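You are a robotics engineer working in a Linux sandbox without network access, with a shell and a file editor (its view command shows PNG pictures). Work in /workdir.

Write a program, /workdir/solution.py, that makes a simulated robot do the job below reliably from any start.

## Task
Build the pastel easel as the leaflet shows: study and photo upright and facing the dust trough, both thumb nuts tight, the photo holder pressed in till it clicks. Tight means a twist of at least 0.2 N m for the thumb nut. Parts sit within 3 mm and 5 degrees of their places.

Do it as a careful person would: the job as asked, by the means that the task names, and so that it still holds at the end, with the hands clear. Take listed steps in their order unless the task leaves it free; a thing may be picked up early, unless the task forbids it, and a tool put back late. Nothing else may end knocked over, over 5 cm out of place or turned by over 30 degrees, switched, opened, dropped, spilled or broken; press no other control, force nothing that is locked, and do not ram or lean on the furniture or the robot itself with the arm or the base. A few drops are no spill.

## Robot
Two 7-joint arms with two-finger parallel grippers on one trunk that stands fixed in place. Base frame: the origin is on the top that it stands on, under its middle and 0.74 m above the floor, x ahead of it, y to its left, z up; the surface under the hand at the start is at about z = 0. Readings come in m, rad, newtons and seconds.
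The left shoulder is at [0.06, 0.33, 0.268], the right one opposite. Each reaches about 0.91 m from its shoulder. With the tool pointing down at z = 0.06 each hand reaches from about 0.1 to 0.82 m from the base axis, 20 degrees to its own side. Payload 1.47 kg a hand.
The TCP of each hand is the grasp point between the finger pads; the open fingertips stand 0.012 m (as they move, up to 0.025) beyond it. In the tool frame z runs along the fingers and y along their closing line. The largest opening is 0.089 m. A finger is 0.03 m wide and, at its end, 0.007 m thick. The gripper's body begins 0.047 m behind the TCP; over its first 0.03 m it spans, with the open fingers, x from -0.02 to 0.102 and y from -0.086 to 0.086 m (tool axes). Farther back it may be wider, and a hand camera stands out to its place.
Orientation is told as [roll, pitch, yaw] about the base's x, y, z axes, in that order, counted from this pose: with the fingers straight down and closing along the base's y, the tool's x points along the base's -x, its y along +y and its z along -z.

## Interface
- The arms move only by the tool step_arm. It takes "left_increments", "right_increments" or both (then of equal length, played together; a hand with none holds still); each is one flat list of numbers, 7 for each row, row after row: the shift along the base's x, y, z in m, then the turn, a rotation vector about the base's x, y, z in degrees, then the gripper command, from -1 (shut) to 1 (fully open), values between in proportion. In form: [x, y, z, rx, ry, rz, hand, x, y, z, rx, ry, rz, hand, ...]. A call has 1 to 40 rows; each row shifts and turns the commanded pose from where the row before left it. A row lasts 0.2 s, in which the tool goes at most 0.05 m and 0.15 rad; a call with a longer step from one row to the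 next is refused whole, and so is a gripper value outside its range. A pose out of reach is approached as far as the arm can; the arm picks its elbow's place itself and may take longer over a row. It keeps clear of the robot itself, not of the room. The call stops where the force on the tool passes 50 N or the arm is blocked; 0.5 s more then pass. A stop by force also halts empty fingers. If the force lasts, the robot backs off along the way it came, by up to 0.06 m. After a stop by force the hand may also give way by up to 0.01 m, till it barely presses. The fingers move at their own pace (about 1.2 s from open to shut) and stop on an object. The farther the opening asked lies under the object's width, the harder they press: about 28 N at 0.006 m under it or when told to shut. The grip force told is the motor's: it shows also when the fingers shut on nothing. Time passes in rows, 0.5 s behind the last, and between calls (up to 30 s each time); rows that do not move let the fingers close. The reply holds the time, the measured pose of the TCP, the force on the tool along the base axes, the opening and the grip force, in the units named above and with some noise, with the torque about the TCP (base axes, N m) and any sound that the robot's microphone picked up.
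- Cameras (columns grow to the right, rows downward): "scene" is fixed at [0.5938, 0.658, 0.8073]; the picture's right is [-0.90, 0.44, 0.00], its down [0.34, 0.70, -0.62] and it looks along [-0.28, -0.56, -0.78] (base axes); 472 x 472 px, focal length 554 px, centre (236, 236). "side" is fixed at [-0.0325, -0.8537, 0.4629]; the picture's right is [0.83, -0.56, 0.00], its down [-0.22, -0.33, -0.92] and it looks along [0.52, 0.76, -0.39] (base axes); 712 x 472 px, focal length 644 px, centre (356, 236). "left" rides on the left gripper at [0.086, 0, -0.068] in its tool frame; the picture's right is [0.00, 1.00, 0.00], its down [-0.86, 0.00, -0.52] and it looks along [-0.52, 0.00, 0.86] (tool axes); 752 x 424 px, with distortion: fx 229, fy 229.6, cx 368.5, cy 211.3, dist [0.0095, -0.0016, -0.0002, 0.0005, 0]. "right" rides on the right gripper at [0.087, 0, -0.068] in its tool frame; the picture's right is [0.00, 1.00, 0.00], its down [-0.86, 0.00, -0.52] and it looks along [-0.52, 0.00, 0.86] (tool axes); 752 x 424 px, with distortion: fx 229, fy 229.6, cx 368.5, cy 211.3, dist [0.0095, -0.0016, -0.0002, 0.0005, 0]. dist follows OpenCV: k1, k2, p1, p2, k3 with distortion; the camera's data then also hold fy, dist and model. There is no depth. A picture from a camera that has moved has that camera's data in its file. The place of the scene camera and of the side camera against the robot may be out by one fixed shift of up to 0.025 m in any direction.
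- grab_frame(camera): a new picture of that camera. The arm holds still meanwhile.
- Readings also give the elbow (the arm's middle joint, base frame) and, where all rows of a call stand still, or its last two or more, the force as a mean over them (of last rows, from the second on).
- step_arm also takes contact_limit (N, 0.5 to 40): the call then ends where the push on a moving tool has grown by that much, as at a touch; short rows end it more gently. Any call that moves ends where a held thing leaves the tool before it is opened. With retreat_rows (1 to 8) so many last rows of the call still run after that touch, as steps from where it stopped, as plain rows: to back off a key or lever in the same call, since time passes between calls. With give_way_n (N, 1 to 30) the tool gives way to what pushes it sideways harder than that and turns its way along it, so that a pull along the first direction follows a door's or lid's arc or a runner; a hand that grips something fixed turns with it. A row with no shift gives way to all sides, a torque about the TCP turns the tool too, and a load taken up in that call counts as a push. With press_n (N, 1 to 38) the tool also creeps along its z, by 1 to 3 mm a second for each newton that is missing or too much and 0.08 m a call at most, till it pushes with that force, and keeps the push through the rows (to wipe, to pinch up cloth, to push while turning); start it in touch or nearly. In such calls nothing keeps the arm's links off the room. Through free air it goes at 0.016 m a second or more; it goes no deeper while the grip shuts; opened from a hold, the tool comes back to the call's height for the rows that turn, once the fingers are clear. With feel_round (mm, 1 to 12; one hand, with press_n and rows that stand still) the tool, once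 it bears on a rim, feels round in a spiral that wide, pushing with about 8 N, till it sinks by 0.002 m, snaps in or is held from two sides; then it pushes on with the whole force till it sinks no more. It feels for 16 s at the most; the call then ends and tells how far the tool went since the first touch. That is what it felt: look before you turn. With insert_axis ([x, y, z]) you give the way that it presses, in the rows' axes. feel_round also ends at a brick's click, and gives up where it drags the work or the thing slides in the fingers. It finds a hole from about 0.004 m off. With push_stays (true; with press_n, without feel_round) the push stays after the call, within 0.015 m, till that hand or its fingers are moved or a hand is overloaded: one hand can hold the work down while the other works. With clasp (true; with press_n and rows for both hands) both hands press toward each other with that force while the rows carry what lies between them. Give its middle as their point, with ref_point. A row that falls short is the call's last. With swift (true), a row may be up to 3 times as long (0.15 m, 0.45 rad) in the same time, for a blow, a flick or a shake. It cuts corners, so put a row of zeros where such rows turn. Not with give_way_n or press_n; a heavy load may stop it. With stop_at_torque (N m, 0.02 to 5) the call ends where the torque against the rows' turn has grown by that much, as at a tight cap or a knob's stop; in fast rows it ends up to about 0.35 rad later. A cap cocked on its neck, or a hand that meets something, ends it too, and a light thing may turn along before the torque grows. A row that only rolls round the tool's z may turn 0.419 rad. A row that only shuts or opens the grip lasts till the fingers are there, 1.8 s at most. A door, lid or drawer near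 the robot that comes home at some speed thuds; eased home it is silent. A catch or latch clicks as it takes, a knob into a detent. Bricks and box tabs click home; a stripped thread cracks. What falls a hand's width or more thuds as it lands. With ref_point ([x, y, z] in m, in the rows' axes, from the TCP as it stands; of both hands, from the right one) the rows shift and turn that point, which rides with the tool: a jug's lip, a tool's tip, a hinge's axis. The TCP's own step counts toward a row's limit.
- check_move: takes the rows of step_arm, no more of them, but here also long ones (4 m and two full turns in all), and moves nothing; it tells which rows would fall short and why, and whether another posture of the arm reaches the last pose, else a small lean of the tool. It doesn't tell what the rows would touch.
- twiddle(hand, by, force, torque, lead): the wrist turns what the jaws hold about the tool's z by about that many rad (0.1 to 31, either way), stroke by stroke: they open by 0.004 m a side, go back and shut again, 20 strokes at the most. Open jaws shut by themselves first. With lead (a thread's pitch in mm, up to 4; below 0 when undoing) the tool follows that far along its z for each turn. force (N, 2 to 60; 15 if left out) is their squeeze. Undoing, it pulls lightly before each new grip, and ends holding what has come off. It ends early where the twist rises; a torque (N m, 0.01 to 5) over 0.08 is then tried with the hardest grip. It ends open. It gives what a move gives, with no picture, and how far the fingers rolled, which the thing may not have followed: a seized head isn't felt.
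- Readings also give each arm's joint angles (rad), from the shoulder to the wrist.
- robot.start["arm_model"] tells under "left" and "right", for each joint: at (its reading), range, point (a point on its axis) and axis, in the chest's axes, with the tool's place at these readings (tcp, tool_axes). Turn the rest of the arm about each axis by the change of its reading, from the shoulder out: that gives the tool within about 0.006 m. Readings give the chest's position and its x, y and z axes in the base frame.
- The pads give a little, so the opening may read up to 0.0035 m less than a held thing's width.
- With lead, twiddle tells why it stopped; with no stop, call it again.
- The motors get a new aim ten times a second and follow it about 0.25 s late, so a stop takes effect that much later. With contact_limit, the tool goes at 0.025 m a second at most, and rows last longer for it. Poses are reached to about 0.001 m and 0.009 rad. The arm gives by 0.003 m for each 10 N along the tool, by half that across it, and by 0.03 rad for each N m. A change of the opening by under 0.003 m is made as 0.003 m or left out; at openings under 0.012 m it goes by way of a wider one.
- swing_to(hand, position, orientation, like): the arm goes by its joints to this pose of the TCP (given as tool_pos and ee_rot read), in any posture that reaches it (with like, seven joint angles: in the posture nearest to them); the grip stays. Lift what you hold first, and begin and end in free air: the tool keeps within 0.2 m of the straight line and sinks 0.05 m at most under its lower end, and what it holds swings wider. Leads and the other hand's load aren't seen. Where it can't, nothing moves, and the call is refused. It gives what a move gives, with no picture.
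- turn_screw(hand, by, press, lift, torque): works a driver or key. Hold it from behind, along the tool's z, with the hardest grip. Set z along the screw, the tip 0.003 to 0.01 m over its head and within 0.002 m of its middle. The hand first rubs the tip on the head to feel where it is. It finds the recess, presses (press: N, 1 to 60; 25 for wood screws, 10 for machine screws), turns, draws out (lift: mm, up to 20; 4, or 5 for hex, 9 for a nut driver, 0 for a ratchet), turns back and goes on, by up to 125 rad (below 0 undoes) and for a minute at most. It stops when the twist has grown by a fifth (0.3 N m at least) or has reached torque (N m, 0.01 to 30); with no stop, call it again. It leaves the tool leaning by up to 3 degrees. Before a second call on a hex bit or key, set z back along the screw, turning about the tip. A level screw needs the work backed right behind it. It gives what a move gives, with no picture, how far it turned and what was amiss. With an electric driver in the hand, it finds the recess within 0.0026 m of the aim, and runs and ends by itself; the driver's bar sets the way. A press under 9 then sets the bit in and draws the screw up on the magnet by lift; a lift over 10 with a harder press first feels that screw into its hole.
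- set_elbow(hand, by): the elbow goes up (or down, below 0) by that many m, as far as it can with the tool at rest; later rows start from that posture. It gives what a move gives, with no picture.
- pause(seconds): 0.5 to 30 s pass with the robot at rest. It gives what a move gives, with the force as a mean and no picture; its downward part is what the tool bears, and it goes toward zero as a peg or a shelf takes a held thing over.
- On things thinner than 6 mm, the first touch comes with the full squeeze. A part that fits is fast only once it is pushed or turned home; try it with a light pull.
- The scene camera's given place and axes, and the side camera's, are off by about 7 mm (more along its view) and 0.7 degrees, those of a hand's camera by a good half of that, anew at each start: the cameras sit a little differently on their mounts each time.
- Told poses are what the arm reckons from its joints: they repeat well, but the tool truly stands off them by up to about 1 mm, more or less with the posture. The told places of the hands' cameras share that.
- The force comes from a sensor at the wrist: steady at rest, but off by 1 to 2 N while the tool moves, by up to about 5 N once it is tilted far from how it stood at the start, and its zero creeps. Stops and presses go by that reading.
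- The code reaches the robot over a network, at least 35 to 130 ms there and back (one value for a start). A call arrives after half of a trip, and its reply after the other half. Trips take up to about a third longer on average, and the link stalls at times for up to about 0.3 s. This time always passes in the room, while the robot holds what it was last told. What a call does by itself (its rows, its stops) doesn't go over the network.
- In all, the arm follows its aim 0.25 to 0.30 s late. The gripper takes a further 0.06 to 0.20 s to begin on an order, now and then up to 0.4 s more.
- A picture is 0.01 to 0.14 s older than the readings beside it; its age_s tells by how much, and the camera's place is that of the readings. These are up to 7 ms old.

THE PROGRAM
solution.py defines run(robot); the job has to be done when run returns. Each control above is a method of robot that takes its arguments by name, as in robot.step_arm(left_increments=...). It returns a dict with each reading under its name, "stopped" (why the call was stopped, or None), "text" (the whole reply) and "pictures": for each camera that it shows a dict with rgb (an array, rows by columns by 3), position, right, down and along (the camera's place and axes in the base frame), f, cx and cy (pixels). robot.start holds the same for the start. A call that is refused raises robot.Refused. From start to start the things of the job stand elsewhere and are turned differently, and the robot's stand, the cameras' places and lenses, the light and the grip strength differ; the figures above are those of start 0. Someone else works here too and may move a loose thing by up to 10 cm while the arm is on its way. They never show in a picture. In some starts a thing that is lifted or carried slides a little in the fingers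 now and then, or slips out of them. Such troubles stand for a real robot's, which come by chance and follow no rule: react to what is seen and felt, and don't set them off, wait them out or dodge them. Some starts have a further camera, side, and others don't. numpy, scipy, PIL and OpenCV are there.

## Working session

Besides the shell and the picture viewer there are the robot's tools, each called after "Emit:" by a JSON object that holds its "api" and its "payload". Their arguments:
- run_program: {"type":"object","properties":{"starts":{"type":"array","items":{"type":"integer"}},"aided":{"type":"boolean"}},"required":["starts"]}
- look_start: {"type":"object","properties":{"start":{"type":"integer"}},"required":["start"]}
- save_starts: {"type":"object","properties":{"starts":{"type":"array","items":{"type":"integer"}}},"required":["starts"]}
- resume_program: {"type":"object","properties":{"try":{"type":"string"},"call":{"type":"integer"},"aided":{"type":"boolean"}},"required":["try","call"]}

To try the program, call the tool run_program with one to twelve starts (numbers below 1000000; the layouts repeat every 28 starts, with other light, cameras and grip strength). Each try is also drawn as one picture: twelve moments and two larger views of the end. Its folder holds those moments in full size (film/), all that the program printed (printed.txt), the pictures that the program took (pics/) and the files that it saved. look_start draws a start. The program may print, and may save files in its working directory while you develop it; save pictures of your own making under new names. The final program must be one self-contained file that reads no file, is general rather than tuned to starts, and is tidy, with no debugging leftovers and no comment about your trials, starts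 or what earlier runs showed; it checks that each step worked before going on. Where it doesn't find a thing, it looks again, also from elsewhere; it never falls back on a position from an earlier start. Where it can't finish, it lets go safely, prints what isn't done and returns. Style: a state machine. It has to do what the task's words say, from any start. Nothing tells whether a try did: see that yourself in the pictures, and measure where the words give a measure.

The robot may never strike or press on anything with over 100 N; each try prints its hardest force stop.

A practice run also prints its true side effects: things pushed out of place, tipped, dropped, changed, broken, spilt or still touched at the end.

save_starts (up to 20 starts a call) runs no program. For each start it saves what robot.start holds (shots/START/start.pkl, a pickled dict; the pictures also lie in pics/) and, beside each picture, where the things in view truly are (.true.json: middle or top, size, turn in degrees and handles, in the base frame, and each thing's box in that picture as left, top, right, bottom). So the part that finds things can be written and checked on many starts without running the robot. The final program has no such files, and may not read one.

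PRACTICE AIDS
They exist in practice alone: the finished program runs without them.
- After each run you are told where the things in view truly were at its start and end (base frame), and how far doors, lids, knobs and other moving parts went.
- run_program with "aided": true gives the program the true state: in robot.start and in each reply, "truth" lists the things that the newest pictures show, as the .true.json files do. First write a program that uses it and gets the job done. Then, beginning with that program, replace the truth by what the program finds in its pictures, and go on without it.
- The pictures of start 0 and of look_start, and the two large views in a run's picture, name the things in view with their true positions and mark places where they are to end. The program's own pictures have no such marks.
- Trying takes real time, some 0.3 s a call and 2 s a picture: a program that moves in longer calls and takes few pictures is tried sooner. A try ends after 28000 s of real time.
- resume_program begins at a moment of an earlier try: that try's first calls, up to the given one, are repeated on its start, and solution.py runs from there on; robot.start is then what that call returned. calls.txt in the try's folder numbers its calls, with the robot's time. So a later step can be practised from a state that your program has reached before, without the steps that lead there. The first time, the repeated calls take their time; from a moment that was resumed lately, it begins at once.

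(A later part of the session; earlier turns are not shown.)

```bash
cd /workdir && cat src/a_geom.py src/b_parts.py
```

```text
import contextlib
import dataclasses
import enum
import functools
import itertools
import math
import re

import cv2
import numpy as np
from scipy.ndimage import distance_transform_edt, maximum_filter, minimum_filter
from scipy.spatial.transform import Rotation

MM = 0.001
DEG = math.pi / 180
X, Y, Z = np.eye(3)


# ---------------------------------------------------------------- poses (4 x 4 matrices)

def pose(rot=None, pos=(0, 0, 0)):
    m = np.eye(4)
    if rot is not None:
        m[:3, :3] = rot
    m[:3, 3] = pos
    return m


def shift(x=0.0, y=0.0, z=0.0):
    return pose(None, (x, y, z))


def turn(axis, angle):
    return pose(cv2.Rodrigues(np.asarray(axis, float) * angle)[0])


def at(x, y, z, yaw=0):
    """An upright pose from mm and degrees."""
    return shift(x * MM, y * MM, z * MM) @ turn(Z, yaw * DEG)


def twist(d):
    """The pose made of the shift d[:3] and the rotation vector d[3:]."""
    return pose(cv2.Rodrigues(np.asarray(d[3:], float))[0], d[:3])


def inv(m):
    return pose(m[:3, :3].T, -m[:3, :3].T @ m[:3, 3])


def rigid(m):
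    """The pose without the rounding errors that build up in its axes."""
    return pose(Rotation.from_matrix(m[:3, :3]).as_matrix(), m[:3, 3])


def apply(m, points):
    return np.asarray(points, float) @ m[:3, :3].T + m[:3, 3]


def rotvec(rot):
    return Rotation.from_matrix(rot[:3, :3]).as_rotvec()


def norm(v):
    return float(np.linalg.norm(v))


def unit(v):
    return v / np.maximum(np.linalg.norm(v, axis=-1, keepdims=True), 1e-12)


def wrap(angle):
    return (angle + math.pi) % (2 * math.pi) - math.pi


def heading(m):
    """The direction of a pose's x axis on the table."""
    return math.atan2(m[1, 0], m[0, 0])


def level(m):
    """The pose set upright at the same place and heading."""
    return shift(*m[:3, 3]) @ turn(Z, heading(m))


def apart(a, b):
    """Distance and angle between two poses."""
    return norm(a[:3, 3] - b[:3, 3]), norm(rotvec(a[:3, :3] @ b[:3, :3].T))


def between(a, b, t):
    """The pose at the fraction t of the straight way from a to b."""
    rot = turn(rotvec(b[:3, :3] @ a[:3, :3].T), t)[:3, :3] @ a[:3, :3]
    return pose(rot, a[:3, 3] + t * (b[:3, 3] - a[:3, 3]))


# ---------------------------------------------------------------- shapes

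def block(x, y, z):
    """A box from three extents in mm; a single number is a width about zero."""
    return np.array([(-e / 2, e / 2) if np.isscalar(e) else e for e in (x, y, z)], float).T * MM


def inside(points, boxes):
    hit = np.zeros(points.shape[:-1], bool)
    for lo, hi in boxes:
        hit |= ((points > lo) & (points < hi)).all(-1)
    return hit


def wire(box, step):
    """Points along the twelve edges of a box."""
    lines = []
    for k in range(3):
        axes = [box[:, 0], box[:, 1], box[:, 2]]
        axes[k] = np.linspace(*box[:, k], 2 + int((box[1, k] - box[0, k]) / step))
        lines.append(np.stack(np.meshgrid(*axes), -1).reshape(-1, 3))
    return np.unique(np.concatenate(lines), axis=0)


def grid(box, step):
    """Points all through a box."""
    return np.stack(np.meshgrid(*(np.linspace(a, b, 2 + int((b - a) / step)) for a, b in box.T)), -1).reshape(-1, 3)


class Shape:
    """A rigid thing made of blocks, less holes, plus rods (axis, from, to, radius in mm) on its own axes."""

    def __init__(self, blocks=(), holes=(), rods=(), seen=True):
        self.blocks, self.holes = list(blocks), list(holes)
        self.rods = [(axis, a * MM, b * MM, r * MM) for axis, a, b, r in rods]
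        self.hull = list(self.blocks)
        for axis, a, b, r in self.rods:
            box = np.array([[-r] * 3, [r] * 3])
            box[:, axis] = a, b
            self.hull.append(box)
        self.lo = np.min([b[0] for b in self.hull], 0)
        self.hi = np.max([b[1] for b in self.hull], 0)
        self.middle = (self.lo + self.hi) / 2
        self.radius = norm(self.hi - self.middle)
        self.wire = np.concatenate([wire(box, 4 * MM) for box in self.hull])
        self.coarse = np.concatenate([wire(box, 20 * MM) for box in self.hull])
        self.bulk = np.concatenate([grid(box, 15 * MM) for box in self.hull])
        rows = []
        if seen:
            rows += [row for box in self.blocks for row in self._box_edges(box, False)]
            rows += [row for box in self.holes for row in self._box_edges(box, True)]
            rows += [row for rod in self.rods for row in self._rims(*rod)]
        self.edges = np.array(rows).reshape(-1, 5, 3)

    def _box_edges(self, box, is_hole):
        """Samples of the box's edges that are ridges of the whole solid, each as: point, tangent,
        the ways across the two faces that meet there, and the way to the darker side (or zero)."""
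        size = box[1] - box[0]
        for k, (i, j) in enumerate(((1, 2), (0, 2), (0, 1))):
            count = int(np.clip(size[k] / (2.0 * MM), 1, 6 + size[k] / (9 * MM)))
            ei, ej = np.eye(3)[i], np.eye(3)[j]
            for si, sj, t in itertools.product((0, 1), (0, 1), range(count)):
                p = np.empty(3)
                p[i], p[j] = box[si, i], box[sj, j]
                p[k] = box[0, k] + size[k] * (t + 0.9) / (count + 0.8)
                corners = np.array([a * ei + b * ej for a in (-1, 1) for b in (-1, 1)])
                probes = p + 0.05 * MM * corners
                solid = inside(probes, self.blocks) & ~inside(probes, self.holes)
                if solid.sum() == 1:
                    way = corners[solid][0]
                    dark = np.zeros(3)
                    if is_hole:
                        dark = (1 - 2 * si) * ei * (way[i] != 1 - 2 * si) + (1 - 2 * sj) * ej * (way[j] != 1 - 2 * sj)
                    yield p, np.eye(3)[k], ei * way[i] * size[i], ej * way[j] * size[j], dark

    def _rims(self, axis, a, b, r):
        e, u, v = np.roll(np.eye(3), -axis, 0)
        count = int(np.clip(r / (0.35 * MM), 8, 32))
        for (end, other), angle in itertools.product(((a, b), (b, a)), np.arange(count) * 2 * math.pi / count):
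            out = u * math.cos(angle) + v * math.sin(angle)
            p = e * end + out * r
            if not self.holds(p + 0.05 * MM * (out + e * np.sign(end - other))):
                yield p, np.cross(e, out), -2 * r * out, e * (other - end), np.zeros(3)

    def holds(self, p):
        in_rod = any(a < p[axis] < b and norm(np.delete(p, axis)) < r for axis, a, b, r in self.rods)
        return in_rod or bool(inside(p, self.blocks))

    def outline(self, eye):
        """The edge samples, and the sides of the rods as seen from eye (own frame)."""
        rows = [self.edges]
        for axis, a, b, r in self.rods:
            e = np.eye(3)[axis]
            toward = eye * (1 - e)
            c = min(r / max(norm(toward), 1e-6), 1.0)
            count = int(np.clip((b - a) / (2.0 * MM), 1, 6 + (b - a) / (9 * MM)))
            for side in (-1, 1):
                out = unit(toward) * c + side * np.cross(e, unit(toward)) * math.sqrt(1 - c * c)
                row = np.zeros((count, 5, 3))
                row[:, 0] = out * r + e * (a + (b - a) * (np.arange(count)[:, None] + 0.9) / (count + 0.8))
                row[:, 1] = e
                rows.append(row)
        return np.concatenate(rows)

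    def hides(self, points, eye, grow):
        """Which points (own frame) the shape, grown by so much, hides from eye."""
        ray = eye - points
        ray = np.where(np.abs(ray) < 1e-9, 1e-9, ray)
        hidden = np.zeros(len(points), bool)
        for lo, hi in self.blocks:
            t0, t1 = (lo - grow - points) / ray, (hi + grow - points) / ray
            near, far = np.minimum(t0, t1).max(1), np.maximum(t0, t1).min(1)
            hidden |= (far > np.maximum(near, 0)) & (near < 1)
        for axis, a, b, r in self.rods:
            p, d = np.delete(points, axis, 1), np.delete(ray, axis, 1)
            dd, pd = (d * d).sum(1), (p * d).sum(1)
            root = np.sqrt(np.maximum(pd * pd - dd * ((p * p).sum(1) - (r + grow) ** 2), 0))
            t0, t1 = (a - grow - points[:, axis]) / ray[:, axis], (b + grow - points[:, axis]) / ray[:, axis]
            near = np.maximum((-pd - root) / dd, np.minimum(t0, t1))
            far = np.minimum((-pd + root) / dd, np.maximum(t0, t1))
            hidden |= (far > np.maximum(near, 0)) & (near < 1)
        return hidden

    def distance(self, points):
        """Distance of points (own frame) from the shape's hull; below zero inside."""
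        best = np.full(len(points), np.inf)
        for lo, hi in self.hull:
            d = np.maximum(lo - points, points - hi)
            best = np.minimum(best, np.linalg.norm(np.maximum(d, 0), axis=1) + np.minimum(d.max(1), 0))
        return best


# ---------------------------------------------------------------- the kit (mm; z up from each thing's foot)

def span(middle, width):
    return middle - width / 2, middle + width / 2


BASE_TOP, REST_TOP, STAND_TOP = 30, 12, 26
POST_X, FRAME_Y, FORK_X, FORK_Y, TROUGH_Y = 102, 35, 125, -55, -8
POST_FOOT, POST_TOP, STUD_TOP, RAIL_TOP, NUT_TRAVEL = 10, 179, 206, 193, 7

BASE = Shape([block(300, 160, (0, BASE_TOP))],
             [block(span(s * POST_X, 17), span(FRAME_Y, 19), (6, BASE_TOP)) for s in (-1, 1)]
             + [block(span(s * FORK_X, 11), span(FORK_Y, 19), (6, BASE_TOP)) for s in (-1, 1)]
             + [block(172, span(TROUGH_Y, 34), (25, BASE_TOP))])
POST = Shape([block(26, 28, (20, 169)), block(16, 18, (0, 20))], [block((6, 13), 6.2, (20, 169))], [(2, 169, 196, 2.9)])
LEDGE = Shape([block(177, 22, (0, 28)), block(190, 5, (0, 28))])
STUDY = Shape([block(190, 4.7, (0, 120))])
RAIL = Shape([block(244, 28, (0, 14))],
             [block(span(s * POST_X, 7.4), 7.4, (0, 14)) for s in (-1, 1)] + [block(10, 10, (0, 14))])
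NUT = Shape(rods=[(2, 4.4, 14, 12.85), (2, 0, 4.4, 7)])
HOLDER = Shape([block(32, 16, (11, 33)), block(9, 9, (0, 11))], [block(32, 2.8, (18, 33))])
PHOTO = Shape([block(87, 2.2, (0, 60))])
TROUGH = Shape([block(170, 32, (0, 22))])
FORK = Shape([block(16, 26, (16, 72)), block(10, 18, (0, 16))], [block(16, 14, (61, 72))])
STICK = Shape(rods=[(0, -140, 140, 6)])
STAND = Shape([block(214, 180, (0, STAND_TOP))], [block(span(60, 11), span(-17.5, 11), (10, STAND_TOP))])
REST = Shape([block(210, span(s * 55, 18), (0, REST_TOP)) for s in (-1, 1)])

ARM_ERROR = 0.4 * MM
EDGE_ERROR = 0.8
LEAST_SUPPORT = 0.38
CLEAR_SUPPORT = {BASE: 0.42, STUDY: 0.3, NUT: 0.35, PHOTO: 0.4, FORK: 0.45}
DOWN = pose(np.diag([-1.0, 1.0, -1.0]))
FULL_GAP = 0.0888
FINGER_HALF = 15.5


def fingertip(gap):
    """How far the fingertips stand beyond the TCP at an opening."""
    return -0.0301 + math.sqrt(0.055 ** 2 - (min(gap, FULL_GAP) / 2 - 0.0088) ** 2)


def both_sides(x, y, z):
    return [block(x, y, z), block(x, (-y[1], -y[0]), z)]


@functools.lru_cache(maxsize=None)
def finger_shape(gap_mm):
    """What the hand hides from its own camera (tool frame)."""
    g, tip = gap_mm / 2, fingertip(gap_mm * MM) / MM
    return Shape(both_sides(34, (g - 0.5, g + 10), (tip - 62, tip + 1.5))
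                 + both_sides(30, (g + 2, g + 20), (tip - 62, tip - 22))
                 + both_sides(44, (g - 1, g + 44), (-100, tip - 48)) + [block(50, 120, (-100, -44))], seen=False)


@functools.lru_cache(maxsize=None)
def hand_shape(gap_mm):
    """The room that the hand takes (tool frame): fingers, knuckles, body, wrist, and what is mounted on it."""
    g, tip = gap_mm / 2, fingertip(gap_mm * MM) / MM
    knuckle_y, knuckle_z = np.interp(gap_mm, (0, 31, 89), (53, 67, 87)), np.interp(gap_mm, (0, 31, 89), (-38, -42, -66))
    return Shape(both_sides(31, (g, g + 7), (tip - 12, tip)) + both_sides(31, (g, g + 14), (tip - 30, tip - 12))
                 + both_sides(31, (g, g + 22), (-50, tip - 30))
                 + both_sides(18, (g, (g + 22 + knuckle_y) / 2), (-80, tip - 40))
                 + both_sides(18, (g, knuckle_y), (knuckle_z - 20, knuckle_z + 10))
                 + [block((-24, 30), 106, (-85, -45)), block(72, 104, (-150, -85)), block(76, 110, (-182, -150)),
                    block(84, 84, (-290, -182)), block((-58, -30), 36, (-119, -80)),
                    block((72, 107), 30, (-96, -58)), block((35, 85), 12, (-126, -84))], seen=False)
```

```bash
cd /workdir && cat src/c_fit.py src/d_find.py
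```

```text
# ---------------------------------------------------------------- seeing: fitting shapes to pictures

def grain(rgb):
    """For each pixel: how clearly an edge runs through it, as a vector at twice the angle of its normal."""
    light = rgb.mean(-1, keepdims=True)
    layers = np.concatenate([light, rgb - light], -1)
    gx, gy = (cv2.Sobel(layers, cv2.CV_32F, *order) / 8 / (light + 15) for order in ((1, 0), (0, 1)))
    xx, xy, yy = (np.einsum('ijk,ijk->ij', a, b) for a, b in ((gx, gx), (gx, gy), (gy, gy)))
    return cv2.GaussianBlur(np.stack([xx - yy, 2 * xy], -1) / (xx + yy + 0.025 ** 2)[..., None], (0, 0), 1.0)


class View:
    """A picture from a hand's camera, with the tool's pose and the camera's supposed pose on the tool."""

    def __init__(self, picture, tool, gap, eye, mount):
        self.rgb = np.asarray(picture['rgb'], np.float32)
        self.soft = cv2.GaussianBlur(self.rgb, (0, 0), 0.6)
        self.focal = np.array([picture['f'], picture.get('fy', picture['f'])], float)
        self.centre = np.array([picture['cx'], picture['cy']], float)
        self.dist = np.array(picture.get('dist', np.zeros(5)), float)
        self.tool, self.gap, self.told, self.mount = tool, gap, tool @ eye, mount

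    @property
    def camera(self):
        return self.told @ twist(self.mount.offset)

    def grain(self):
        return grain(self.soft)

    def pixels(self, q):
        """Pixels of points given in the camera's frame."""
        xy = np.clip(q[..., :2] / np.maximum(q[..., 2:], 1e-3), -2.2, 2.2)
        x, y = xy[..., 0], xy[..., 1]
        k1, k2, p1, p2, k3 = self.dist
        r2 = x * x + y * y
        s = 1 + r2 * (k1 + r2 * (k2 + r2 * k3))
        bent = np.stack([x * s + 2 * p1 * x * y + p2 * (r2 + 2 * x * x),
                         y * s + p1 * (r2 + 2 * y * y) + 2 * p2 * x * y], -1)
        return bent * self.focal + self.centre

    def project(self, points):
        return self.pixels(apply(inv(self.camera), points))

    def shows(self, points, others=()):
        """Which points lie in the picture and are hidden neither by the fingers nor by the others."""
        camera = self.camera
        q = apply(inv(camera), points)
        uv = self.pixels(q)
        height, width = self.rgb.shape[:2]
        ok = (q[:, 2] > 0.02) & (uv > 4).all(1) & (uv[:, 0] < width - 5) & (uv[:, 1] < height - 5)
        screens = [(o.shape, o.world(self), 0.5 * MM) for o in others] + [(finger_shape(round(self.gap / MM)), self.tool, 0.0)]
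        for shape, where, grow in screens:
            if ok.any():
                back = inv(where)
                ok[ok] = ~shape.hides(apply(back, points[ok]), apply(back, camera[:3, 3]), grow)
        return ok

    def sample(self, uv, image=None):
        uv = np.asarray(uv, np.float32)
        flat = uv.reshape(-1, uv.shape[-2], 2)
        image = self.soft if image is None else image
        out = cv2.remap(image, flat, None, cv2.INTER_LINEAR, borderMode=cv2.BORDER_REPLICATE)
        return out.reshape(uv.shape[:-1] + image.shape[2:])


class Freedom:
    """How far something may lie off its supposed pose (mm and degrees, on the axes of the frame about),
    and how far it was found to."""

    def __init__(self, spread, about=np.eye(4)):
        self.spread = np.array(spread, float) * ([MM] * 3 + [DEG] * 3)
        self.about = about
        self.offset = np.zeros(6)


class Body:
    """A shape at a supposed pose: in the base frame or, for a thing in the hand, in the tool's frame.
    Bodies that share a freedom move as one; a body with none stays where it is."""

    def __init__(self, shape, where, *freedoms, held=False):
        self.shape, self.prior, self.freedoms, self.held = shape, where, freedoms, held
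        self.tally = np.zeros((1, 2))

    @property
    def support(self):
        """The share of its visible edges that the last fit found."""
        return self.tally[:, 0].sum() / max(self.tally[:, 1].sum(), 1)

    @property
    def seen(self):
        """Whether the last fit found it."""
        return self.support > CLEAR_SUPPORT.get(self.shape, 0.5) and self.tally[:, 1].sum() > 8

    @property
    def gone(self):
        """Whether the last view of the last fit shows that it is not there."""
        found, visible = self.tally[-1]
        return found < 0.7 * CLEAR_SUPPORT.get(self.shape, 0.5) * (visible - 8)

    @property
    def evidence(self):
        """For each view of the last fit: how much speaks for the body or, below zero, against it."""
        return self.tally[:, 0] - LEAST_SUPPORT * self.tally[:, 1]

    @property
    def pose(self):
        where = self.prior
        for freedom in self.freedoms:
            where = freedom.about @ twist(freedom.offset) @ inv(freedom.about) @ where
        return rigid(where)

    def world(self, view):
        return view.tool @ self.pose if self.held else self.pose


def loose(shape, where, spread, *shared):
    """A body that may shift and turn about its middle, on axes that are set upright."""
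    return Body(shape, where, Freedom(spread, level(where @ shift(*shape.middle))), *shared)


def visible_edges(body, view, others):
    """The body's edge samples that the view shows well: points (own frame), normals in the picture,
    and which way the picture must darken along the normal (0 where it may go either way)."""
    where, camera = body.world(view), view.camera
    eye = apply(inv(where), camera[:3, 3])
    rows = body.shape.outline(eye)
    rows = rows[~body.shape.hides(rows[:, 0], eye, -0.02 * MM)]
    rows = rows[view.shows(apply(where, rows[:, 0]), [o for o in others if o is not body])]
    to_camera = inv(camera) @ where
    points = rows[:, 0]
    uv = view.pixels(apply(to_camera, points))
    ways = view.pixels(apply(to_camera, points[:, None] + rows[:, 1:] * [[MM], [1], [1], [MM]])) - uv[:, None]
    normal = unit(ways[:, 0, ::-1] * [1, -1])
    across = (ways[:, 1:] * normal[:, None]).sum(-1)
    keep = np.linalg.norm(ways[:, 0], axis=1) > 0.12
    for face, other in ((2, 3), (3, 2)):
        seen = ((eye - points) * rows[:, other]).sum(1) < 0
        keep &= ~(seen & (np.abs(across[:, face - 2]) < 1.6) & (np.abs(across[:, face - 2]) > 0.4))
    return points[keep], normal[keep], np.sign(across[keep, 2])


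def edge_profiles(view, uv, normal, dark, reach):
    """How strongly the colour changes across each sample, in half pixels along its normal: as it is, and
    against the brightness there."""
    steps = np.arange(-2 * reach - 2, 2 * reach + 3) * 0.5
    tangent = normal[:, ::-1] * [1, -1]
    colours = sum(view.sample(uv[:, None] + side * tangent[:, None] + steps[:, None] * normal[:, None])
                  for side in (-0.8, 0, 0.8)) / 3
    change = colours[:, 2:] - colours[:, :-2]
    light = change.mean(-1)
    strength = np.sqrt(light ** 2 + 3 * change.var(-1))
    strength = np.where(light * dark[:, None] > 0, 0.3 * strength, strength)
    return strength, strength / (colours[:, 1:-1].mean(-1) + 15)


def find_edges(view, uv, normal, dark, reach):
    """For each sample: how far along its normal the picture's edge lies (pixels), and how clear it is."""
    strength, contrast = edge_profiles(view, uv, normal, dark, reach)
    left, mid, right = strength[:, :-2], strength[:, 1:-1], strength[:, 2:]
    steps = np.arange(-2 * reach, 2 * reach + 1) * 0.5
    clear = contrast[:, 1:-1] ** 2 / (contrast[:, 1:-1] ** 2 + 0.035 ** 2) * ((mid >= left) & (mid > right))
    best = (clear * contrast[:, 1:-1] ** 0.25 * np.exp(-0.5 * (steps / (0.7 * reach)) ** 2)).argmax(1)
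    at = np.arange(len(uv)), best
    fine = 0.5 * (left[at] - right[at]) / np.minimum(left[at] - 2 * mid[at] + right[at], -1e-6)
    return steps[best] + 0.5 * np.clip(fine, -0.5, 0.5), clear[at]


def fit(bodies, views, others=(), reaches=(5, 4, 3, 2, 2, 2), calibrate=False):
    """Moves the bodies (and, to calibrate, the cameras' mounts) till their edges lie on those of the
    pictures. Each body is left with a tally, view by view, of its edges that were found and that were visible."""
    free = list({id(f): f for b in bodies for f in b.freedoms}.values())
    if calibrate:
        free += list({id(v.mount): v.mount for v in views}.values())
    column = {id(f): 6 * i for i, f in enumerate(free)}
    slack = np.zeros((len(views), 3))
    spread = np.concatenate([f.spread for f in free] + [np.full(slack.size, ARM_ERROR if len(views) > 1 else 1e-6)])
    scene = list(bodies) + list(others)
    for step, reach in enumerate(reaches):
        if step % 3 == 0:
            samples = [(b, k, visible_edges(b, v, scene)) for b in bodies for k, v in enumerate(views)]
        normal_matrix = np.diag(spread ** -2.0)
        gradient = -np.concatenate([f.offset for f in free] + [slack.ravel()]) / spread ** 2
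        for body in bodies:
            body.tally = np.zeros((len(views), 2))
        for body, k, (points, normal, dark) in samples:
            view = views[k]
            if len(points) < 3:
                continue
            camera = view.camera
            world = apply(body.world(view), points)
            q = apply(inv(camera), world + (0 if body.held else slack[k]))
            miss, clear = find_edges(view, view.pixels(q), normal, dark, reach)
            body.tally[k] = (clear * np.exp(-0.5 * (miss / 0.9) ** 2)).sum(), len(points)
            n = normal * view.focal
            by_camera = np.column_stack([n, -(n * q[:, :2]).sum(1) / q[:, 2]]) / q[:, 2:]
            by_world = by_camera @ camera[:3, :3].T
            rows = np.zeros((len(points), len(spread)))
            for freedom in body.freedoms:
                about = view.tool @ freedom.about if body.held else freedom.about
                by_own = by_world @ about[:3, :3]
                arm = apply(inv(about), world) - freedom.offset[:3]
                rows[:, column[id(freedom)]:][:, :6] = np.hstack([by_own, np.cross(arm, by_own)])
            if calibrate:
                rows[:, column[id(view.mount)]:][:, :6] = -np.hstack([by_camera, np.cross(q, by_camera)])
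            if not body.held:
                rows[:, 6 * len(free) + 3 * k:][:, :3] = by_world
            weight = clear / (1 + (miss / (0.25 * reach)) ** 2) / EDGE_ERROR ** 2
            normal_matrix += rows.T @ (rows * weight[:, None])
            gradient += rows.T @ (weight * miss)
        change = np.linalg.solve(normal_matrix, gradient)
        for f in free:
            f.offset = f.offset + change[column[id(f)]:][:6]
        slack += change[6 * len(free):].reshape(-1, 3)


def doubled(normal):
    return np.stack([normal[..., 0] ** 2 - normal[..., 1] ** 2, 2 * normal[..., 0] * normal[..., 1]], -1)


def scan(body, view, poses, others=()):
    """How well the picture's edges suit a body at each of many poses near its own; the edges that run
    along the picture's rows count as much as those along its columns."""
    points, normal, _ = visible_edges(body, view, others)
    if len(points) < 3:
        return np.zeros(len(poses))
    across = np.abs(normal[:, 1]) > 0.7
    weight = 0.5 / np.maximum(np.where(across, across.sum(), (~across).sum()), 4)
    to_camera = inv(view.camera) @ (view.tool @ poses if body.held else poses)
    uv = view.pixels(points @ to_camera[:, :3, :3].transpose(0, 2, 1) + to_camera[:, None, :3, 3])
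    grain = np.concatenate([view.sample(part, view.grain) for part in np.array_split(uv, 1 + len(uv) // 20000)])
    return (grain * doubled(normal)).sum(-1) @ weight


def slides(about, across, down, turns):
    """All the ways to shift (mm) and turn (degrees) in the x-z plane of a frame: as numbers and as poses."""
    amounts = np.stack(np.meshgrid(across, down, turns), -1).reshape(-1, 3)
    moves = np.tile(np.eye(4), (len(amounts), 1, 1))
    moves[:, :3, :3] = Rotation.from_rotvec(amounts[:, 2:] * Y * DEG).as_matrix()
    moves[:, (0, 2), 3] = amounts[:, :2] * MM
    return amounts, about @ moves @ inv(about)


# ---------------------------------------------------------------- seeing: finding shapes on the table

WORKPLACE = np.array([(0.04, -0.72), (0.66, 0.72)])
TALLEST = 0.28
LIGHT_WOOD, DARK_WOOD, BLUE_GREY = (0.08, -0.1, 0.15), (0.08, 0.07, -0.35), (-0.21, 0.31, 0.1)
TONES = {BASE: LIGHT_WOOD, LEDGE: LIGHT_WOOD, FORK: LIGHT_WOOD, RAIL: DARK_WOOD, POST: DARK_WOOD, STAND: BLUE_GREY,
         REST: BLUE_GREY, TROUGH: (-0.17, 0.23, 0.7), STICK: (0.5, 0.2, -0.2), HOLDER: (-0.17, 0.25, -0.8), NUT: (0.1, -0.75, -0.1)}


def tone(rgb):
    """Colours as logarithms: of red to green, of blue to green, and of the brightness."""
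    rgb = np.maximum(rgb, 2)
    return np.log(np.stack([rgb[..., 0] / rgb[..., 1], rgb[..., 2] / rgb[..., 1], rgb.mean(-1)], -1))


def likeness(shape, tones):
    """How well tones, taken against the table's, suit a shape's colour: from 0 to 1."""
    own = np.array(TONES.get(shape, (0, 0, 0)), np.float32)
    spread = np.float32([0.04, 0.05, 0.3] + 0.2 * np.abs(own) if shape in TONES else [np.inf] * 3)
    return np.exp(-0.5 * (((tones - own) / spread) ** 2).sum(-1))


def lattice(corners, pitch, height):
    """The middles of the squares that tile a level rectangle, as rows (x) and columns (y) of points."""
    x, y = (lo + pitch * (np.arange(round((hi - lo) / pitch)) + 0.5) for lo, hi in np.transpose(corners))
    return np.stack(np.broadcast_arrays(x[:, None], y, height), -1)


def table_tones(views):
    """The tone in which each camera shows the table."""
    points, colours = lattice([(0.12, -0.55), (0.52, 0.55)], 0.008, 0.0).reshape(-1, 3), {}
    for view in views:
        colours.setdefault(view.mount, []).append(view.sample(view.project(points)[None])[0][view.shows(points)])
    return {mount: tone(np.median(np.concatenate(seen), 0)) for mount, seen in colours.items()}


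def lying(shape, attitude, floor):
    """The pose of a shape that rests, turned by an attitude, on a floor; its middle is over the origin."""
    x, y, _ = apply(attitude, shape.middle)
    return shift(-x, -y, floor - apply(attitude, shape.coarse)[:, 2].min()) @ attitude


def stencil(shape, where, pitch):
    """A picture of a lying shape from above, with its upper edges in two channels and its face in a third,
    and the height of those edges."""
    half = int(shape.radius / pitch) + 2
    eye = apply(inv(where), 5 * Z)
    rows = shape.outline(eye)
    points, along = apply(where, rows[:, 0]), rows[:, 1] @ where[:3, :3].T
    keep = (np.abs(along[:, 2]) < 0.5) & (points[:, 2] > apply(where, shape.middle)[2] - MM)
    keep &= ~shape.hides(rows[:, 0], eye, -0.02 * MM)
    picture = np.zeros((2 * half + 1, 2 * half + 1, 3), np.float32)
    np.add.at(picture[..., :2], tuple((points[keep, :2].T / pitch).round().astype(int) + half), -doubled(along[keep]) / keep.sum())
    ground = lattice(np.outer((-1, 1), (1, 1)) * (half + 0.5) * pitch, pitch, -MM).reshape(-1, 3)
    face = shape.hides(apply(inv(where), ground), eye, -MM).reshape(picture.shape[:2])
    picture[..., 2] = face / face.sum()
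    return picture, np.median(points[keep, 2])


class Chart:
    """A stretch of the table as seen from above, pieced together from pictures, without what known bodies hide."""

    def __init__(self, views, known, corners=WORKPLACE, pitch=2.5 * MM):
        self.views, self.known, self.pitch = views, known, pitch
        size = np.ceil((corners[1] - corners[0]) / (4 * pitch)) * 4 * pitch
        self.corners = np.array([corners[0], corners[0] + size])
        self.tables, self.layers = table_tones(views), {}

    def layer(self, height):
        """The grain and the tones of whatever lies at a height."""
        step = round(height / (2 * self.pitch))
        if step not in self.layers:
            points = lattice(self.corners, 4 * self.pitch, 2 * self.pitch * step)
            total, weights = 0, 1e-3
            for view in self.views:
                near = (0.4 / np.linalg.norm(points - view.camera[:3, 3], axis=-1)) ** 6
                shown = view.shows(points.reshape(-1, 3), self.known).reshape(near.shape)
                maps = cv2.resize(np.dstack([view.project(points), near * shown]).astype(np.float32), None, fx=4, fy=4)
                colours = view.sample(maps[..., :2])
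                seen = np.dstack([grain(colours) * np.float32([-1, 1]), tone(colours) - self.tables[view.mount]])
                total, weights = total + seen * maps[..., 2:], weights + maps[..., 2:]
            self.layers[step] = np.float32(total / weights)
        return self.layers[step]

    def vacant(self, height):
        """Where none of the known bodies is at a height."""
        points = lattice(self.corners, 2 * self.pitch, height)
        free = np.ones(points.shape[:2], np.float32)
        for body in self.known:
            free *= ~inside(apply(inv(body.pose), points), body.shape.hull)
        return cv2.resize(free, None, fx=2, fy=2)

    def matches(self, shape, where):
        """Likely places and headings for a shape that lies as at where, each with its score."""
        picture, height = stencil(shape, where, self.pitch)
        layer, free = self.layer(height), self.vacant(apply(where, shape.middle)[2])
        maps = layer[..., 0].copy(), layer[..., 1].copy(), likeness(shape, layer[..., 2:]) * free
        soft = cv2.GaussianBlur(picture, (0, 0), 2)
        halves = 1 if np.abs(soft - soft[::-1, ::-1]).sum() < 0.08 * np.abs(soft).sum() else 2
        for yaw in np.linspace(0, halves * math.pi, halves * 2 * max(6, round(0.55 * shape.radius / self.pitch)), endpoint=False):
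            spin = cv2.getRotationMatrix2D((len(picture) // 2,) * 2, yaw / DEG, 1)
            turned = cv2.warpAffine(picture, spin, picture.shape[:2]) @ np.float32(turn(Z, -2 * yaw)[:3, :3])
            a, b, colour = (cv2.filter2D(m, -1, turned[..., k], borderType=cv2.BORDER_CONSTANT) for k, m in enumerate(maps))
            scores = (a + b) * (0.03 + colour)
            for _ in range(2):
                i, j = np.unravel_index(scores.argmax(), scores.shape)
                yield scores[i, j], shift(*self.corners[0] + np.array([i + 0.5, j + 0.5]) * self.pitch) @ turn(Z, yaw) @ where
                cv2.circle(scores, (int(j), int(i)), 10, -1, -1)

    def candidates(self, shape, lyings, count=3):
        """The best few places for a shape that differ from each other."""
        matches = sorted((match for where in lyings for match in self.matches(shape, where)), key=lambda match: -match[0])
        best = []
        for score, place in matches:
            distinct = all(apart(place, other)[0] > 0.012 or apart(place, other)[1] > 25 * DEG for other in best)
            if distinct and len(best) < count and score >= 0.5 * matches[0][0]:
                best.append(place)
        return best or [matches[0][1]]


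def nearest_views(views, point, count=6):
    """The views that show a point from closest by."""
    return sorted(views, key=lambda view: norm(view.camera[:3, 3] - point) + 1 - view.shows(point[None])[0])[:count]


def best_fit(groups, views, known, reaches=(4, 4, 3, 3, 2, 2)):
    """Fits each of some rival groups of named bodies to the views, and returns the one that most speaks for."""
    for group in groups:
        first = next(iter(group.values()))
        fit(list(group.values()), nearest_views(views, apply(first.prior, first.shape.middle)), known, reaches)
    return max(groups, key=lambda group: sum(body.evidence.sum() for body in group.values()))


def see_through(view, table, known):
    """For each pixel: whether it shows the bare table, and whether one of the known bodies."""
    off = tone(cv2.GaussianBlur(view.rgb, (0, 0), 1.5)) - table
    bare = np.uint8((np.hypot(off[..., 0], off[..., 1]) < 0.15) & (np.abs(off[..., 2] + 0.2) < 0.9))
    screened = np.zeros_like(bare)
    for body in known:
        for box in body.shape.hull:
            corners = apply(inv(view.camera) @ body.pose, wire(box + [[-5 * MM], [5 * MM]], 1.0))
            if corners[:, 2].min() > 0.05:
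                cv2.fillConvexPoly(screened, cv2.convexHull(view.pixels(corners).round().astype(np.int32)), 1)
    _, labels, stats, _ = cv2.connectedComponentsWithStats(cv2.morphologyEx(bare | screened, cv2.MORPH_OPEN, np.ones((5, 5))))
    return np.dstack([bare * (1 - screened) * (stats[labels, cv2.CC_STAT_AREA] > 4000), screened])


def clutter_heights(views, known, ground):
    """For points on the table's plane: how high unknown things may stand there, and whether the table is bare.
    Space that the table or a known body is seen through is free, and so is the space high over bare table."""
    tables, heights = table_tones(views), np.arange(0, TALLEST, 0.02)[:, None, None]
    points = ground + heights[..., None] * Z
    through, looks = np.zeros(points.shape[:-1] + (2,)), np.zeros(ground.shape[:-1])
    for view in views:
        uv = np.float32(view.project(points)).reshape(-1, ground.shape[1], 2)
        seen = cv2.remap(see_through(view, tables[view.mount], known), uv, None, cv2.INTER_NEAREST).reshape(through.shape)
        through += seen * ((points - view.camera[:3, 3]) @ view.camera[:3, 2:3] > 0.02)
        looks += view.shows(ground.reshape(-1, 3)).reshape(looks.shape)
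    bare = (through[0, ..., 0] + 1.5) / (np.maximum(looks - through[0, ..., 1], 0) + 1.5)
    solid = ~through.any(-1) & np.where(heights < TALLEST / 2, minimum_filter(bare, 5) < 0.8, bare < 0.6)
    before_robot = ground[:, 0, 0] > 0.19
    on_table = np.percentile(bare[before_robot & (ground[:, 0, 0] < 0.5)], 75, axis=0) > 0.8
    solid &= before_robot[:, None] & minimum_filter(on_table, 11)
    return maximum_filter((solid * (heights + 0.01)).max(0), 3), (bare > 0.8) & (looks > 2) & on_table
```

```bash
cd /workdir && cat src/e_arm.py src/f_scene.py
```

```text
# ---------------------------------------------------------------- the arms

ELBOW = 3


class Setback(Exception):
    """A step did not go as it should."""


class NoWay(Setback):
    """An arm cannot get to where it is wanted."""


class Lost(Setback):
    """A thing is not where it was thought to be."""


def hand_pose(position, yaw, lean=(0, 0, 0)):
    """A tool pose: fingers down, turned by yaw, then leant by a rotation vector."""
    return shift(*position) @ turn(lean, 1) @ turn(Z, yaw) @ DOWN


class Chain:
    """An arm's joints, to foresee its posture along a way."""

    def __init__(self, model, chest):
        self.zero, self.limits = np.array(model['at']), np.array(model['range'])
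        self.points = apply(chest, model['point'])
        self.axes = unit(np.array(model['axis']) @ chest[:3, :3].T)
        self.tool = chest @ pose(Rotation.from_matrix(np.array(model['tool_axes']).T).as_matrix(), model['tcp'])
        self.shoulder = self.points[0]

    def forward(self, joints):
        """The tool's pose, and a point and the axis of each joint."""
        rot, pos = np.eye(3), np.zeros(3)
        points, axes = np.empty((7, 3)), np.empty((7, 3))
        for k, (point, axis, angle) in enumerate(zip(self.points, self.axes, joints - self.zero)):
            points[k], axes[k] = rot @ point + pos, rot @ axis
            rot = rot @ cv2.Rodrigues(axis * angle)[0]
            pos = points[k] - rot @ point
        return pose(rot, pos) @ self.tool, points, axes

    def follow(self, joints, way):
        """The joint angles at each pose of a way, moving them as little as may be; None if out of reach."""
        out = []
        for goal in way:
            for _ in range(12):
                tool, points, axes = self.forward(joints)
                miss = np.concatenate([goal[:3, 3] - tool[:3, 3], cv2.Rodrigues(goal[:3, :3] @ tool[:3, :3].T)[0][:, 0]])
                if norm(miss[:3]) < 2 * MM and norm(miss[3:]) < 0.01:
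                    break
                jacobian = np.vstack([np.cross(axes, tool[:3, 3] - points).T, axes.T])
                for _ in range(2):
                    change = jacobian.T @ np.linalg.solve(jacobian @ jacobian.T + 1e-4 * np.eye(6), miss)
                    if joints[ELBOW] < self.limits[ELBOW, 1] or change[ELBOW] < 0:
                        break
                    jacobian[:, ELBOW] = 0
                joints = joints + change * min(1.0, 0.4 / np.abs(change).max())
                joints[ELBOW] = min(joints[ELBOW], self.limits[ELBOW, 1])
            else:
                return None
            if self.leeway(joints) < 0:
                return None
            out.append(joints)
        return out

    def leeway(self, joints):
        """The least angle left to a joint's end; the elbow may fold up fully."""
        left = np.minimum(joints - self.limits[:, 0], self.limits[:, 1] - joints)
        left[ELBOW] = joints[ELBOW] - self.limits[ELBOW, 0] - 0.2
        return float(left.min())

    def forearm(self, joints):
        """Middles of the balls that hold the wrist and the forearm."""
        _, points, axes = self.forward(joints)
        return points[4] + np.arange(7)[:, None] * 0.05 * axes[4] * np.sign((points[3] - points[4]) @ axes[4])

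    def cramp(self, joints):
        """A cost for a posture near the joints' ends, or with the wrist close to the shoulder."""
        wrist = self.forearm(joints)[0] - self.shoulder
        return 3 * max(0, 1 - self.leeway(joints) / 0.5) + max(0, 0.14 - norm(wrist[:2])) / 0.015

    def polar(self, tool):
        """A pose as bearing and distance from the shoulder, height, yaw and lean."""
        x, y, _ = tool[:3, 3] - self.shoulder
        lean = unit(np.cross(-Z, tool[:3, 2])) * math.acos(np.clip(-tool[2, 2], -1, 1))
        yaw = heading(turn(lean, -1) @ tool @ DOWN)
        return np.array([math.atan2(y, x), math.hypot(x, y), tool[2, 3], yaw, lean[0], lean[1]])

    def arcs(self, start, goal):
        """Ways round the shoulder from start to goal: the wrist turns the short way or the long way,
        and evenly or while the hand bows out from the trunk."""
        a, b = self.polar(start), self.polar(goal)
        short = wrap(b[3] - b[0] - a[3] + a[0])
        for bow, wrist in itertools.product((0, 0.12), (short, short - math.copysign(2 * math.pi, short))):
            b[3] = a[3] + b[0] - a[0] + wrist
            d = np.abs(b - a)
            count = 1 + int(max(math.hypot(d[0] * max(a[1], b[1]), d[1]) / 0.03, (d[3] + norm(d[4:])) / 0.14))
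            arc = [hand_pose((self.shoulder[0] + r * math.cos(bearing), self.shoulder[1] + r * math.sin(bearing), z),
                             yaw, (lx, ly, 0)) for bearing, r, z, yaw, lx, ly in np.linspace(a, b, count + 1)]
            out = np.arange(0, bow, 0.03)
            yield [shift(x) @ start for x in out] + [shift(bow) @ p for p in arc] + [shift(x) @ goal for x in out[::-1]]


class Arm:
    """One arm with its hand and camera."""

    def __init__(self, rig, side):
        self.rig, self.side = rig, side
        self.sign = 1 if side == 'left' else -1
        start = rig.reading
        chest = pose(np.array(start['chest axes']).T, start['chest position'])
        self.chain = Chain(rig.robot.start['arm_model'][side], chest)
        picture = start['pictures'][side]
        axes = Rotation.from_matrix(np.array([picture['right'], picture['down'], picture['along']]).T).as_matrix()
        self.eye = inv(self.pose) @ pose(axes, picture['position'])
        self.mount = Freedom((5, 5, 5, 0.6, 0.6, 0.6))
        self.grip = 1.0
        self.load = None
        self.aim = self.pose

    def read(self, name):
        return np.array(self.rig.reading[f'{self.side}_{name}'], float)

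    @property
    def pose(self):
        return pose(Rotation.from_euler('xyz', self.read('ee_rot')).as_matrix(), self.read('tool_pos')) @ DOWN

    @property
    def gap(self):
        return float(self.read('finger_gap'))

    @property
    def joints(self):
        return self.read('joint angles')

    @property
    def force(self):
        return self.read('ft_force')

    def rows(self, way, pace, still):
        """The rows of step_arm that lead along a way of poses, at pace m a row at most."""
        rows, here = [], self.aim
        for goal in way:
            distance, angle = apart(goal, here)
            count = max(1, math.ceil(max(distance / pace, angle / 0.145) - 1e-6))
            step = np.concatenate([goal[:3, 3] - here[:3, 3], rotvec(goal @ inv(here)) / DEG]) / count
            rows += [[*map(float, step), self.grip]] * count
            here = goal
        return rows + [[0.0] * 6 + [self.grip]] * still

    def move(self, *way, pace=0.045, still=1, **options):
        """Goes along a way; returns why it was stopped, or None. The rows count from the commanded pose,
        which the readings scatter about, so it is kept as the aim."""
        rows, start, stopped = self.rows(way, pace, still), self.aim, None
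        for k in range(0, len(rows), 40):
            flat = [x for row in rows[k:k + 40] for x in row]
            stopped = stopped or self.rig.call('step_arm', **{f'{self.side}_increments': flat}, **options)['stopped']
        self.aim = (start, *way)[-1]
        if stopped:
            line = unit(self.aim[:3, 3] - start[:3, 3])
            self.aim = pose(self.aim[:3, :3], start[:3, 3] + line * ((self.pose[:3, 3] - start[:3, 3]) @ line))
            self.aim = self.aim if self.near(self.aim, 2 * MM) else self.pose
        elif self.near(self.aim, 2 * MM):
            self.aim = between(self.aim, self.pose, 0.15)
        if self.load and self.grip == -1 and not self.holds():
            raise Setback(f'the {self.load.name} has left the fingers')
        return stopped

    def go(self, *way, **options):
        """A move that has to get through; an arm that lags gets time, and then one correction."""
        stopped = self.move(*way, **options)
        if not stopped and not self.near(way[-1], 3 * MM):
            self.move(still=4)
            self.aim = self.pose
            stopped = self.move(way[-1], **options)
        if stopped or not self.near(way[-1], 4 * MM):
            self.aim = self.pose
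            raise Setback(stopped or 'the arm fell short')

    def near(self, goal, tolerance):
        distance, angle = apart(goal, self.pose)
        return distance < tolerance and angle < 10 * tolerance

    def holds(self):
        return bool(self.load) and self.gap > self.load.width - max(1.2 * MM, 0.2 * self.load.width)

    def raise_elbow(self):
        """Long turns of the wrist let the elbow sink sideways; this sets it up again."""
        if abs(self.joints[4]) > 0.3:
            self.rig.call('set_elbow', hand=self.side, by=0.3)
            self.aim = self.pose

    def can_follow(self, way):
        """Asks the robot whether it can go along a way."""
        picks = np.unique(np.linspace(0, len(way) - 1, min(len(way), 40)).round().astype(int))
        rows, here = [], self.aim
        for goal in (way[k] for k in picks):
            rows += [*map(float, goal[:3, 3] - here[:3, 3]), *map(float, rotvec(goal @ inv(here)) / DEG), self.grip]
            here = goal
        return 'fall short' not in self.rig.robot.check_move(**{f'{self.side}_increments': rows})['text']

    def set_gap(self, gap):
        self.grip = float(np.clip(2 * gap / FULL_GAP - 1, -1, 1))
        self.move()

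    def look(self):
        picture = self.rig.robot.grab_frame(camera=self.side)['pictures'][self.side]
        return View(picture, self.pose, self.gap, self.eye, self.mount)


class Rig:
    """The robot, with its latest reading."""

    def __init__(self, robot):
        self.robot, self.reading = robot, robot.start
        self.clicked = False
        self.left, self.right = Arm(self, 'left'), Arm(self, 'right')
        self.arms = self.left, self.right

    def call(self, name, **arguments):
        self.reading = getattr(self.robot, name)(**arguments)
        self.clicked |= bool(re.search(r'heard.*(snap|click)', self.reading['text']))
        return self.reading

    def other(self, arm):
        return self.right if arm is self.left else self.left


# ---------------------------------------------------------------- what stands where

SHAPES = {'base': BASE, 'stand': STAND, 'rest': REST, 'post 1': POST, 'post 2': POST, 'ledge': LEDGE, 'study': STUDY,
          'rail': RAIL, 'nut 1': NUT, 'nut 2': NUT, 'holder': HOLDER, 'photo': PHOTO, 'trough': TROUGH,
          'fork 1': FORK, 'fork 2': FORK, 'stick': STICK}
IN_STAND = {'post 1': at(-75, 5, 6), 'post 2': at(-15, 5, 6, 180), 'study': at(0, 74, 6), 'photo': at(58, 26, 14),
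            'nut 1': at(30, -65, 26), 'nut 2': at(80, -65, 26), 'fork 1': at(-75, -60, 10), 'fork 2': at(-25, -60, 10)}
BATTENS = ('stick', 'trough', 'rail', 'ledge')
UPRIGHT, ON_SIDE, ON_END, UPSIDE_DOWN = np.eye(4), turn(X, 90 * DEG), turn(Y, 90 * DEG), turn(X, 180 * DEG)
ATTITUDES = {POST: [ON_SIDE @ at(0, 0, 0, yaw) for yaw in (0, 90, 180, 270)], FORK: [ON_SIDE, ON_END, UPRIGHT],
             HOLDER: [ON_SIDE, ON_END, UPRIGHT, UPSIDE_DOWN], NUT: [UPRIGHT, UPSIDE_DOWN], STUDY: [], PHOTO: []}
TRUNK = Shape([block((-120, 52), 104, (0, 110)), block((-120, 25), 70, (110, 800))], seen=False)
COLUMN = Shape([block(128, 76, (0, 20)), block(76, 128, (0, 20)), block(104, 104, (0, 330))], seen=False)
FOREARM_RADIUS = 0.055
HOVER = 0.045
CELL, CORNER, CELLS = 0.01, np.array([-0.3, -1.0]), (130, 200)


def cells(points):
    """The cells of the table's grid that points lie over."""
    index = np.clip(((points[..., :2] - CORNER) / CELL).astype(int), 0, np.array(CELLS) - 1)
    return index[..., 0], index[..., 1]


def distance_between(a, where_a, b, where_b, most):
    """The distance between two shapes, or most where it is more than that."""
    b_in_a = inv(where_a) @ where_b
    if norm(apply(b_in_a, b.middle) - a.middle) > a.radius + b.radius + most:
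        return most
    for shape, points in ((a, apply(b_in_a, b.wire)), (b, apply(inv(b_in_a), a.coarse))):
        points = points[((points > shape.lo - most) & (points < shape.hi + most)).all(1)]
        if len(points):
            most = min(most, shape.distance(points).min())
    return most


def tipped(shape, where, angle):
    """A lying shape's pose with one end raised."""
    middle = shift(*apply(where, shape.middle))
    length = where[:3, np.argmax(shape.hi - shape.lo)]
    return middle @ turn(np.cross(Z, length), angle) @ inv(middle) @ where


def flat(shape, where):
    """Whether a shape lies level on the table, or on the battens' rest."""
    lowest = apply(where, shape.coarse)[:, 2].min() / MM
    return np.abs(where[2, :3]).max() > math.cos(0.3 * DEG) and min(abs(lowest), abs(lowest - REST_TOP)) < 0.3


def resting(shape, where):
    """A body that may shift and turn on what it lies flat on; one that does not lie flat may also rise and tilt,
    but for a roll that its shape would not show."""
    roll = 0.05 if shape in (TROUGH, STICK) else 2.5
    return loose(shape, where, (3, 3, 0.02, 0.01, 0.01, 3) if flat(shape, where) else (3, 3, 3, roll, 2.5, 3))


class Scene:
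    """Where the kit's things are believed to be, and how high other things stand on the table."""

    def __init__(self, rig):
        self.where = {}
        self.riders = {'base': [], 'stand': list(IN_STAND)}
        self.clutter, self.bare = np.zeros(CELLS), np.zeros(CELLS, bool)
        self.robot = [(TRUNK, np.eye(4))] + [(COLUMN, shift(*arm.chain.shoulder[:2])) for arm in rig.arms]

    def bodies(self, but=()):
        return [Body(SHAPES[name], where) for name, where in self.where.items() if name not in but]

    def take(self, name):
        """Takes a part out of the scene, and returns where it was."""
        for riders in self.riders.values():
            if name in riders:
                riders.remove(name)
        return self.where.pop(name, None)

    def assembly(self, name, place, spread, play):
        """The base or the stand at a place with the parts on it, as bodies that move as one,
        each with so much of its play."""
        whole = Freedom(spread, place)
        bodies = {name: Body(SHAPES[name], place, whole)}
        for rider in self.riders[name]:
            where = place @ (IN_STAND[rider] if name == 'stand' else inv(self.where[name]) @ self.where[rider])
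            own = (0.4, 0.4, 0.2, 0.6, 0.6, 2) if SHAPES[rider] is POST else (1, 1, 0.5, 0.5, 0.5, 0.7)
            bodies[rider] = Body(SHAPES[rider], where, Freedom(np.array(own) * play, where), whole)
        return bodies

    def find(self, name, views, guesses=(), **window):
        """Looks for a thing in pictures, and returns it as fitted bodies by name: the base and the stand with
        their parts. A part that has been handled may lie on any side, and on the table, the stand or the base."""
        shape, known = SHAPES[name], self.bodies([name, *self.riders.get(name, ())])
        attitudes = ATTITUDES.get(shape, [UPRIGHT])
        floors = [REST_TOP / 2] if name in BATTENS else [0] + [STAND_TOP + 2] * bool(guesses)
        lyings = [lying(shape, attitude, floor * MM) for attitude in attitudes for floor in floors]
        places = Chart(views, known, **window).candidates(shape, lyings, 2 + len(lyings) // 2) if lyings else []
        if name in self.riders:
            groups = [self.assembly(name, place @ at(0, 0, 0, yaw), (4, 4, 0.02, 0.01, 0.01, 2), 0.1)
                      for place in places for yaw in (0, 180)]
            return best_fit(groups, views, known)
        if name in BATTENS:
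            places = ([shift(z=side * REST_TOP / 2 * MM) @ place for place in places for side in (-1, 1)]
                      + [tipped(shape, place, pitch * DEG) for place in places for pitch in (0, -5, 5)])
        groups = [{name: resting(shape, place)} for place in places + list(guesses)]
        best_fit(groups, views, known)
        return max(groups, key=lambda group: group[name].evidence.sum() * (1.15 if flat(shape, group[name].prior) else 1))

    def map_clutter(self, views):
        ground = lattice([CORNER, CORNER + CELL * np.array(CELLS)], CELL, 0.0)
        self.clutter, self.bare = clutter_heights(views, self.bodies(), ground)

    def solids(self, but=()):
        return [(body.shape, body.prior) for body in self.bodies(but)] + self.robot

    def crowding(self, shape, poses, but=()):
        """A cost for how close a shape comes to other things at these poses; infinite where it touches."""
        gaps = [min(distance_between(shape, p, *solid, 0.02) for p in poses) for solid in self.solids(but)]
        points = np.concatenate([apply(p, shape.coarse) for p in poses])
        if min(*gaps, points[:, 2].min()) < 0.5 * MM:
            return math.inf
        cost = sum((1 - gap / 0.02) ** 2 for gap in gaps)
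        for reach, penalty in ((1, 4.0), (3, 2.0)):
            cost += penalty * bool((points[:, 2] < maximum_filter(self.clutter, reach)[cells(points)]).any())
        return cost

    def forearm_crowding(self, balls):
        gaps = [shape.distance(apply(inv(where), balls)).min() - FOREARM_RADIUS
                for shape, where in self.solids()[:-len(self.robot)]]
        if min(gaps, default=1) < 0:
            return math.inf
        over = (balls[:, 2] - maximum_filter(self.clutter, 9)[cells(balls)]).min() - FOREARM_RADIUS
        return sum(max(0, 1 - gap / 0.03) ** 2 for gap in gaps) + 3.0 * (over < 0.01)

    def skyline(self):
        """The height of the highest thing in and round each cell: without the robot, which keeps its
        hands clear of itself, and with it."""
        heights, layers = self.clutter.copy(), []
        for solids in (self.solids()[:-len(self.robot)], self.robot):
            for shape, where in solids:
                points = apply(where, shape.bulk)
                np.maximum.at(heights, cells(points), points[:, 2])
            layers.append(maximum_filter(heights, 5))
        return layers

    def free_patches(self, radius, near):
        """Places in easy reach that have bare table round them, those near a point first."""
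        room = distance_transform_edt((self.skyline()[1] < 2 * MM) & cv2.medianBlur(np.uint8(self.bare), 5).astype(bool)) * CELL
        places = CORNER + (np.stack(np.indices(CELLS), -1) + 0.5) * CELL
        merit = np.minimum(room - radius, 0.05) - 0.06 * np.linalg.norm(places - near[:2], axis=-1)
        reachable = ((places > (0.22, -0.55)) & (places < (0.5, 0.55))).all(-1)
        merit[(room < radius) | ~reachable] = -1
        while merit.max() > -1:
            patch = places[np.unravel_index(merit.argmax(), CELLS)]
            merit[np.linalg.norm(places - patch, axis=-1) < 0.15] = -1
            yield patch


@dataclasses.dataclass
class Load:
    """A part in the hand: its pose in the tool's frame, the opening that holds it, and the pose it was taken in."""
    name: str
    where: np.ndarray
    width: float = 0.0
    taken: np.ndarray = None


def clear_heights(poses, skyline, load=None):
    """For each pose of the tool: the height at which the open hand and its load, even if that has slid,
    pass over everything."""
    riders = [hand_shape(89).coarse] + ([apply(load.where, SHAPES[load.name].coarse)] if load else [])
    lacking = []
    for points, heights, margin in zip(riders, skyline, (0.02, HOVER)):
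        swept = np.array([apply(p, points) for p in poses])
        lacking.append((np.maximum(heights[cells(swept)], BASE_TOP * MM) + margin - swept[..., 2]).max(1))
    return np.array([p[2, 3] for p in poses]) + np.max(lacking, 0)


def routes(arm, start, joints, goal, skyline, load=None):
    """Ways from start to goal that pass over everything, each with the joint angles at its end."""
    for arc in arm.chain.arcs(start, goal):
        needed = maximum_filter(clear_heights(arc, skyline, load), 3)
        needed = np.minimum(np.maximum.accumulate(needed), np.maximum.accumulate(needed[::-1])[::-1])
        way = [shift(z=max(0, z - p[2, 3])) @ p for p, z in zip(arc, needed)] + [goal]
        postures = arm.chain.follow(joints, way) if needed.max() < 0.55 else None
        if postures:
            yield way, postures[-1]
```

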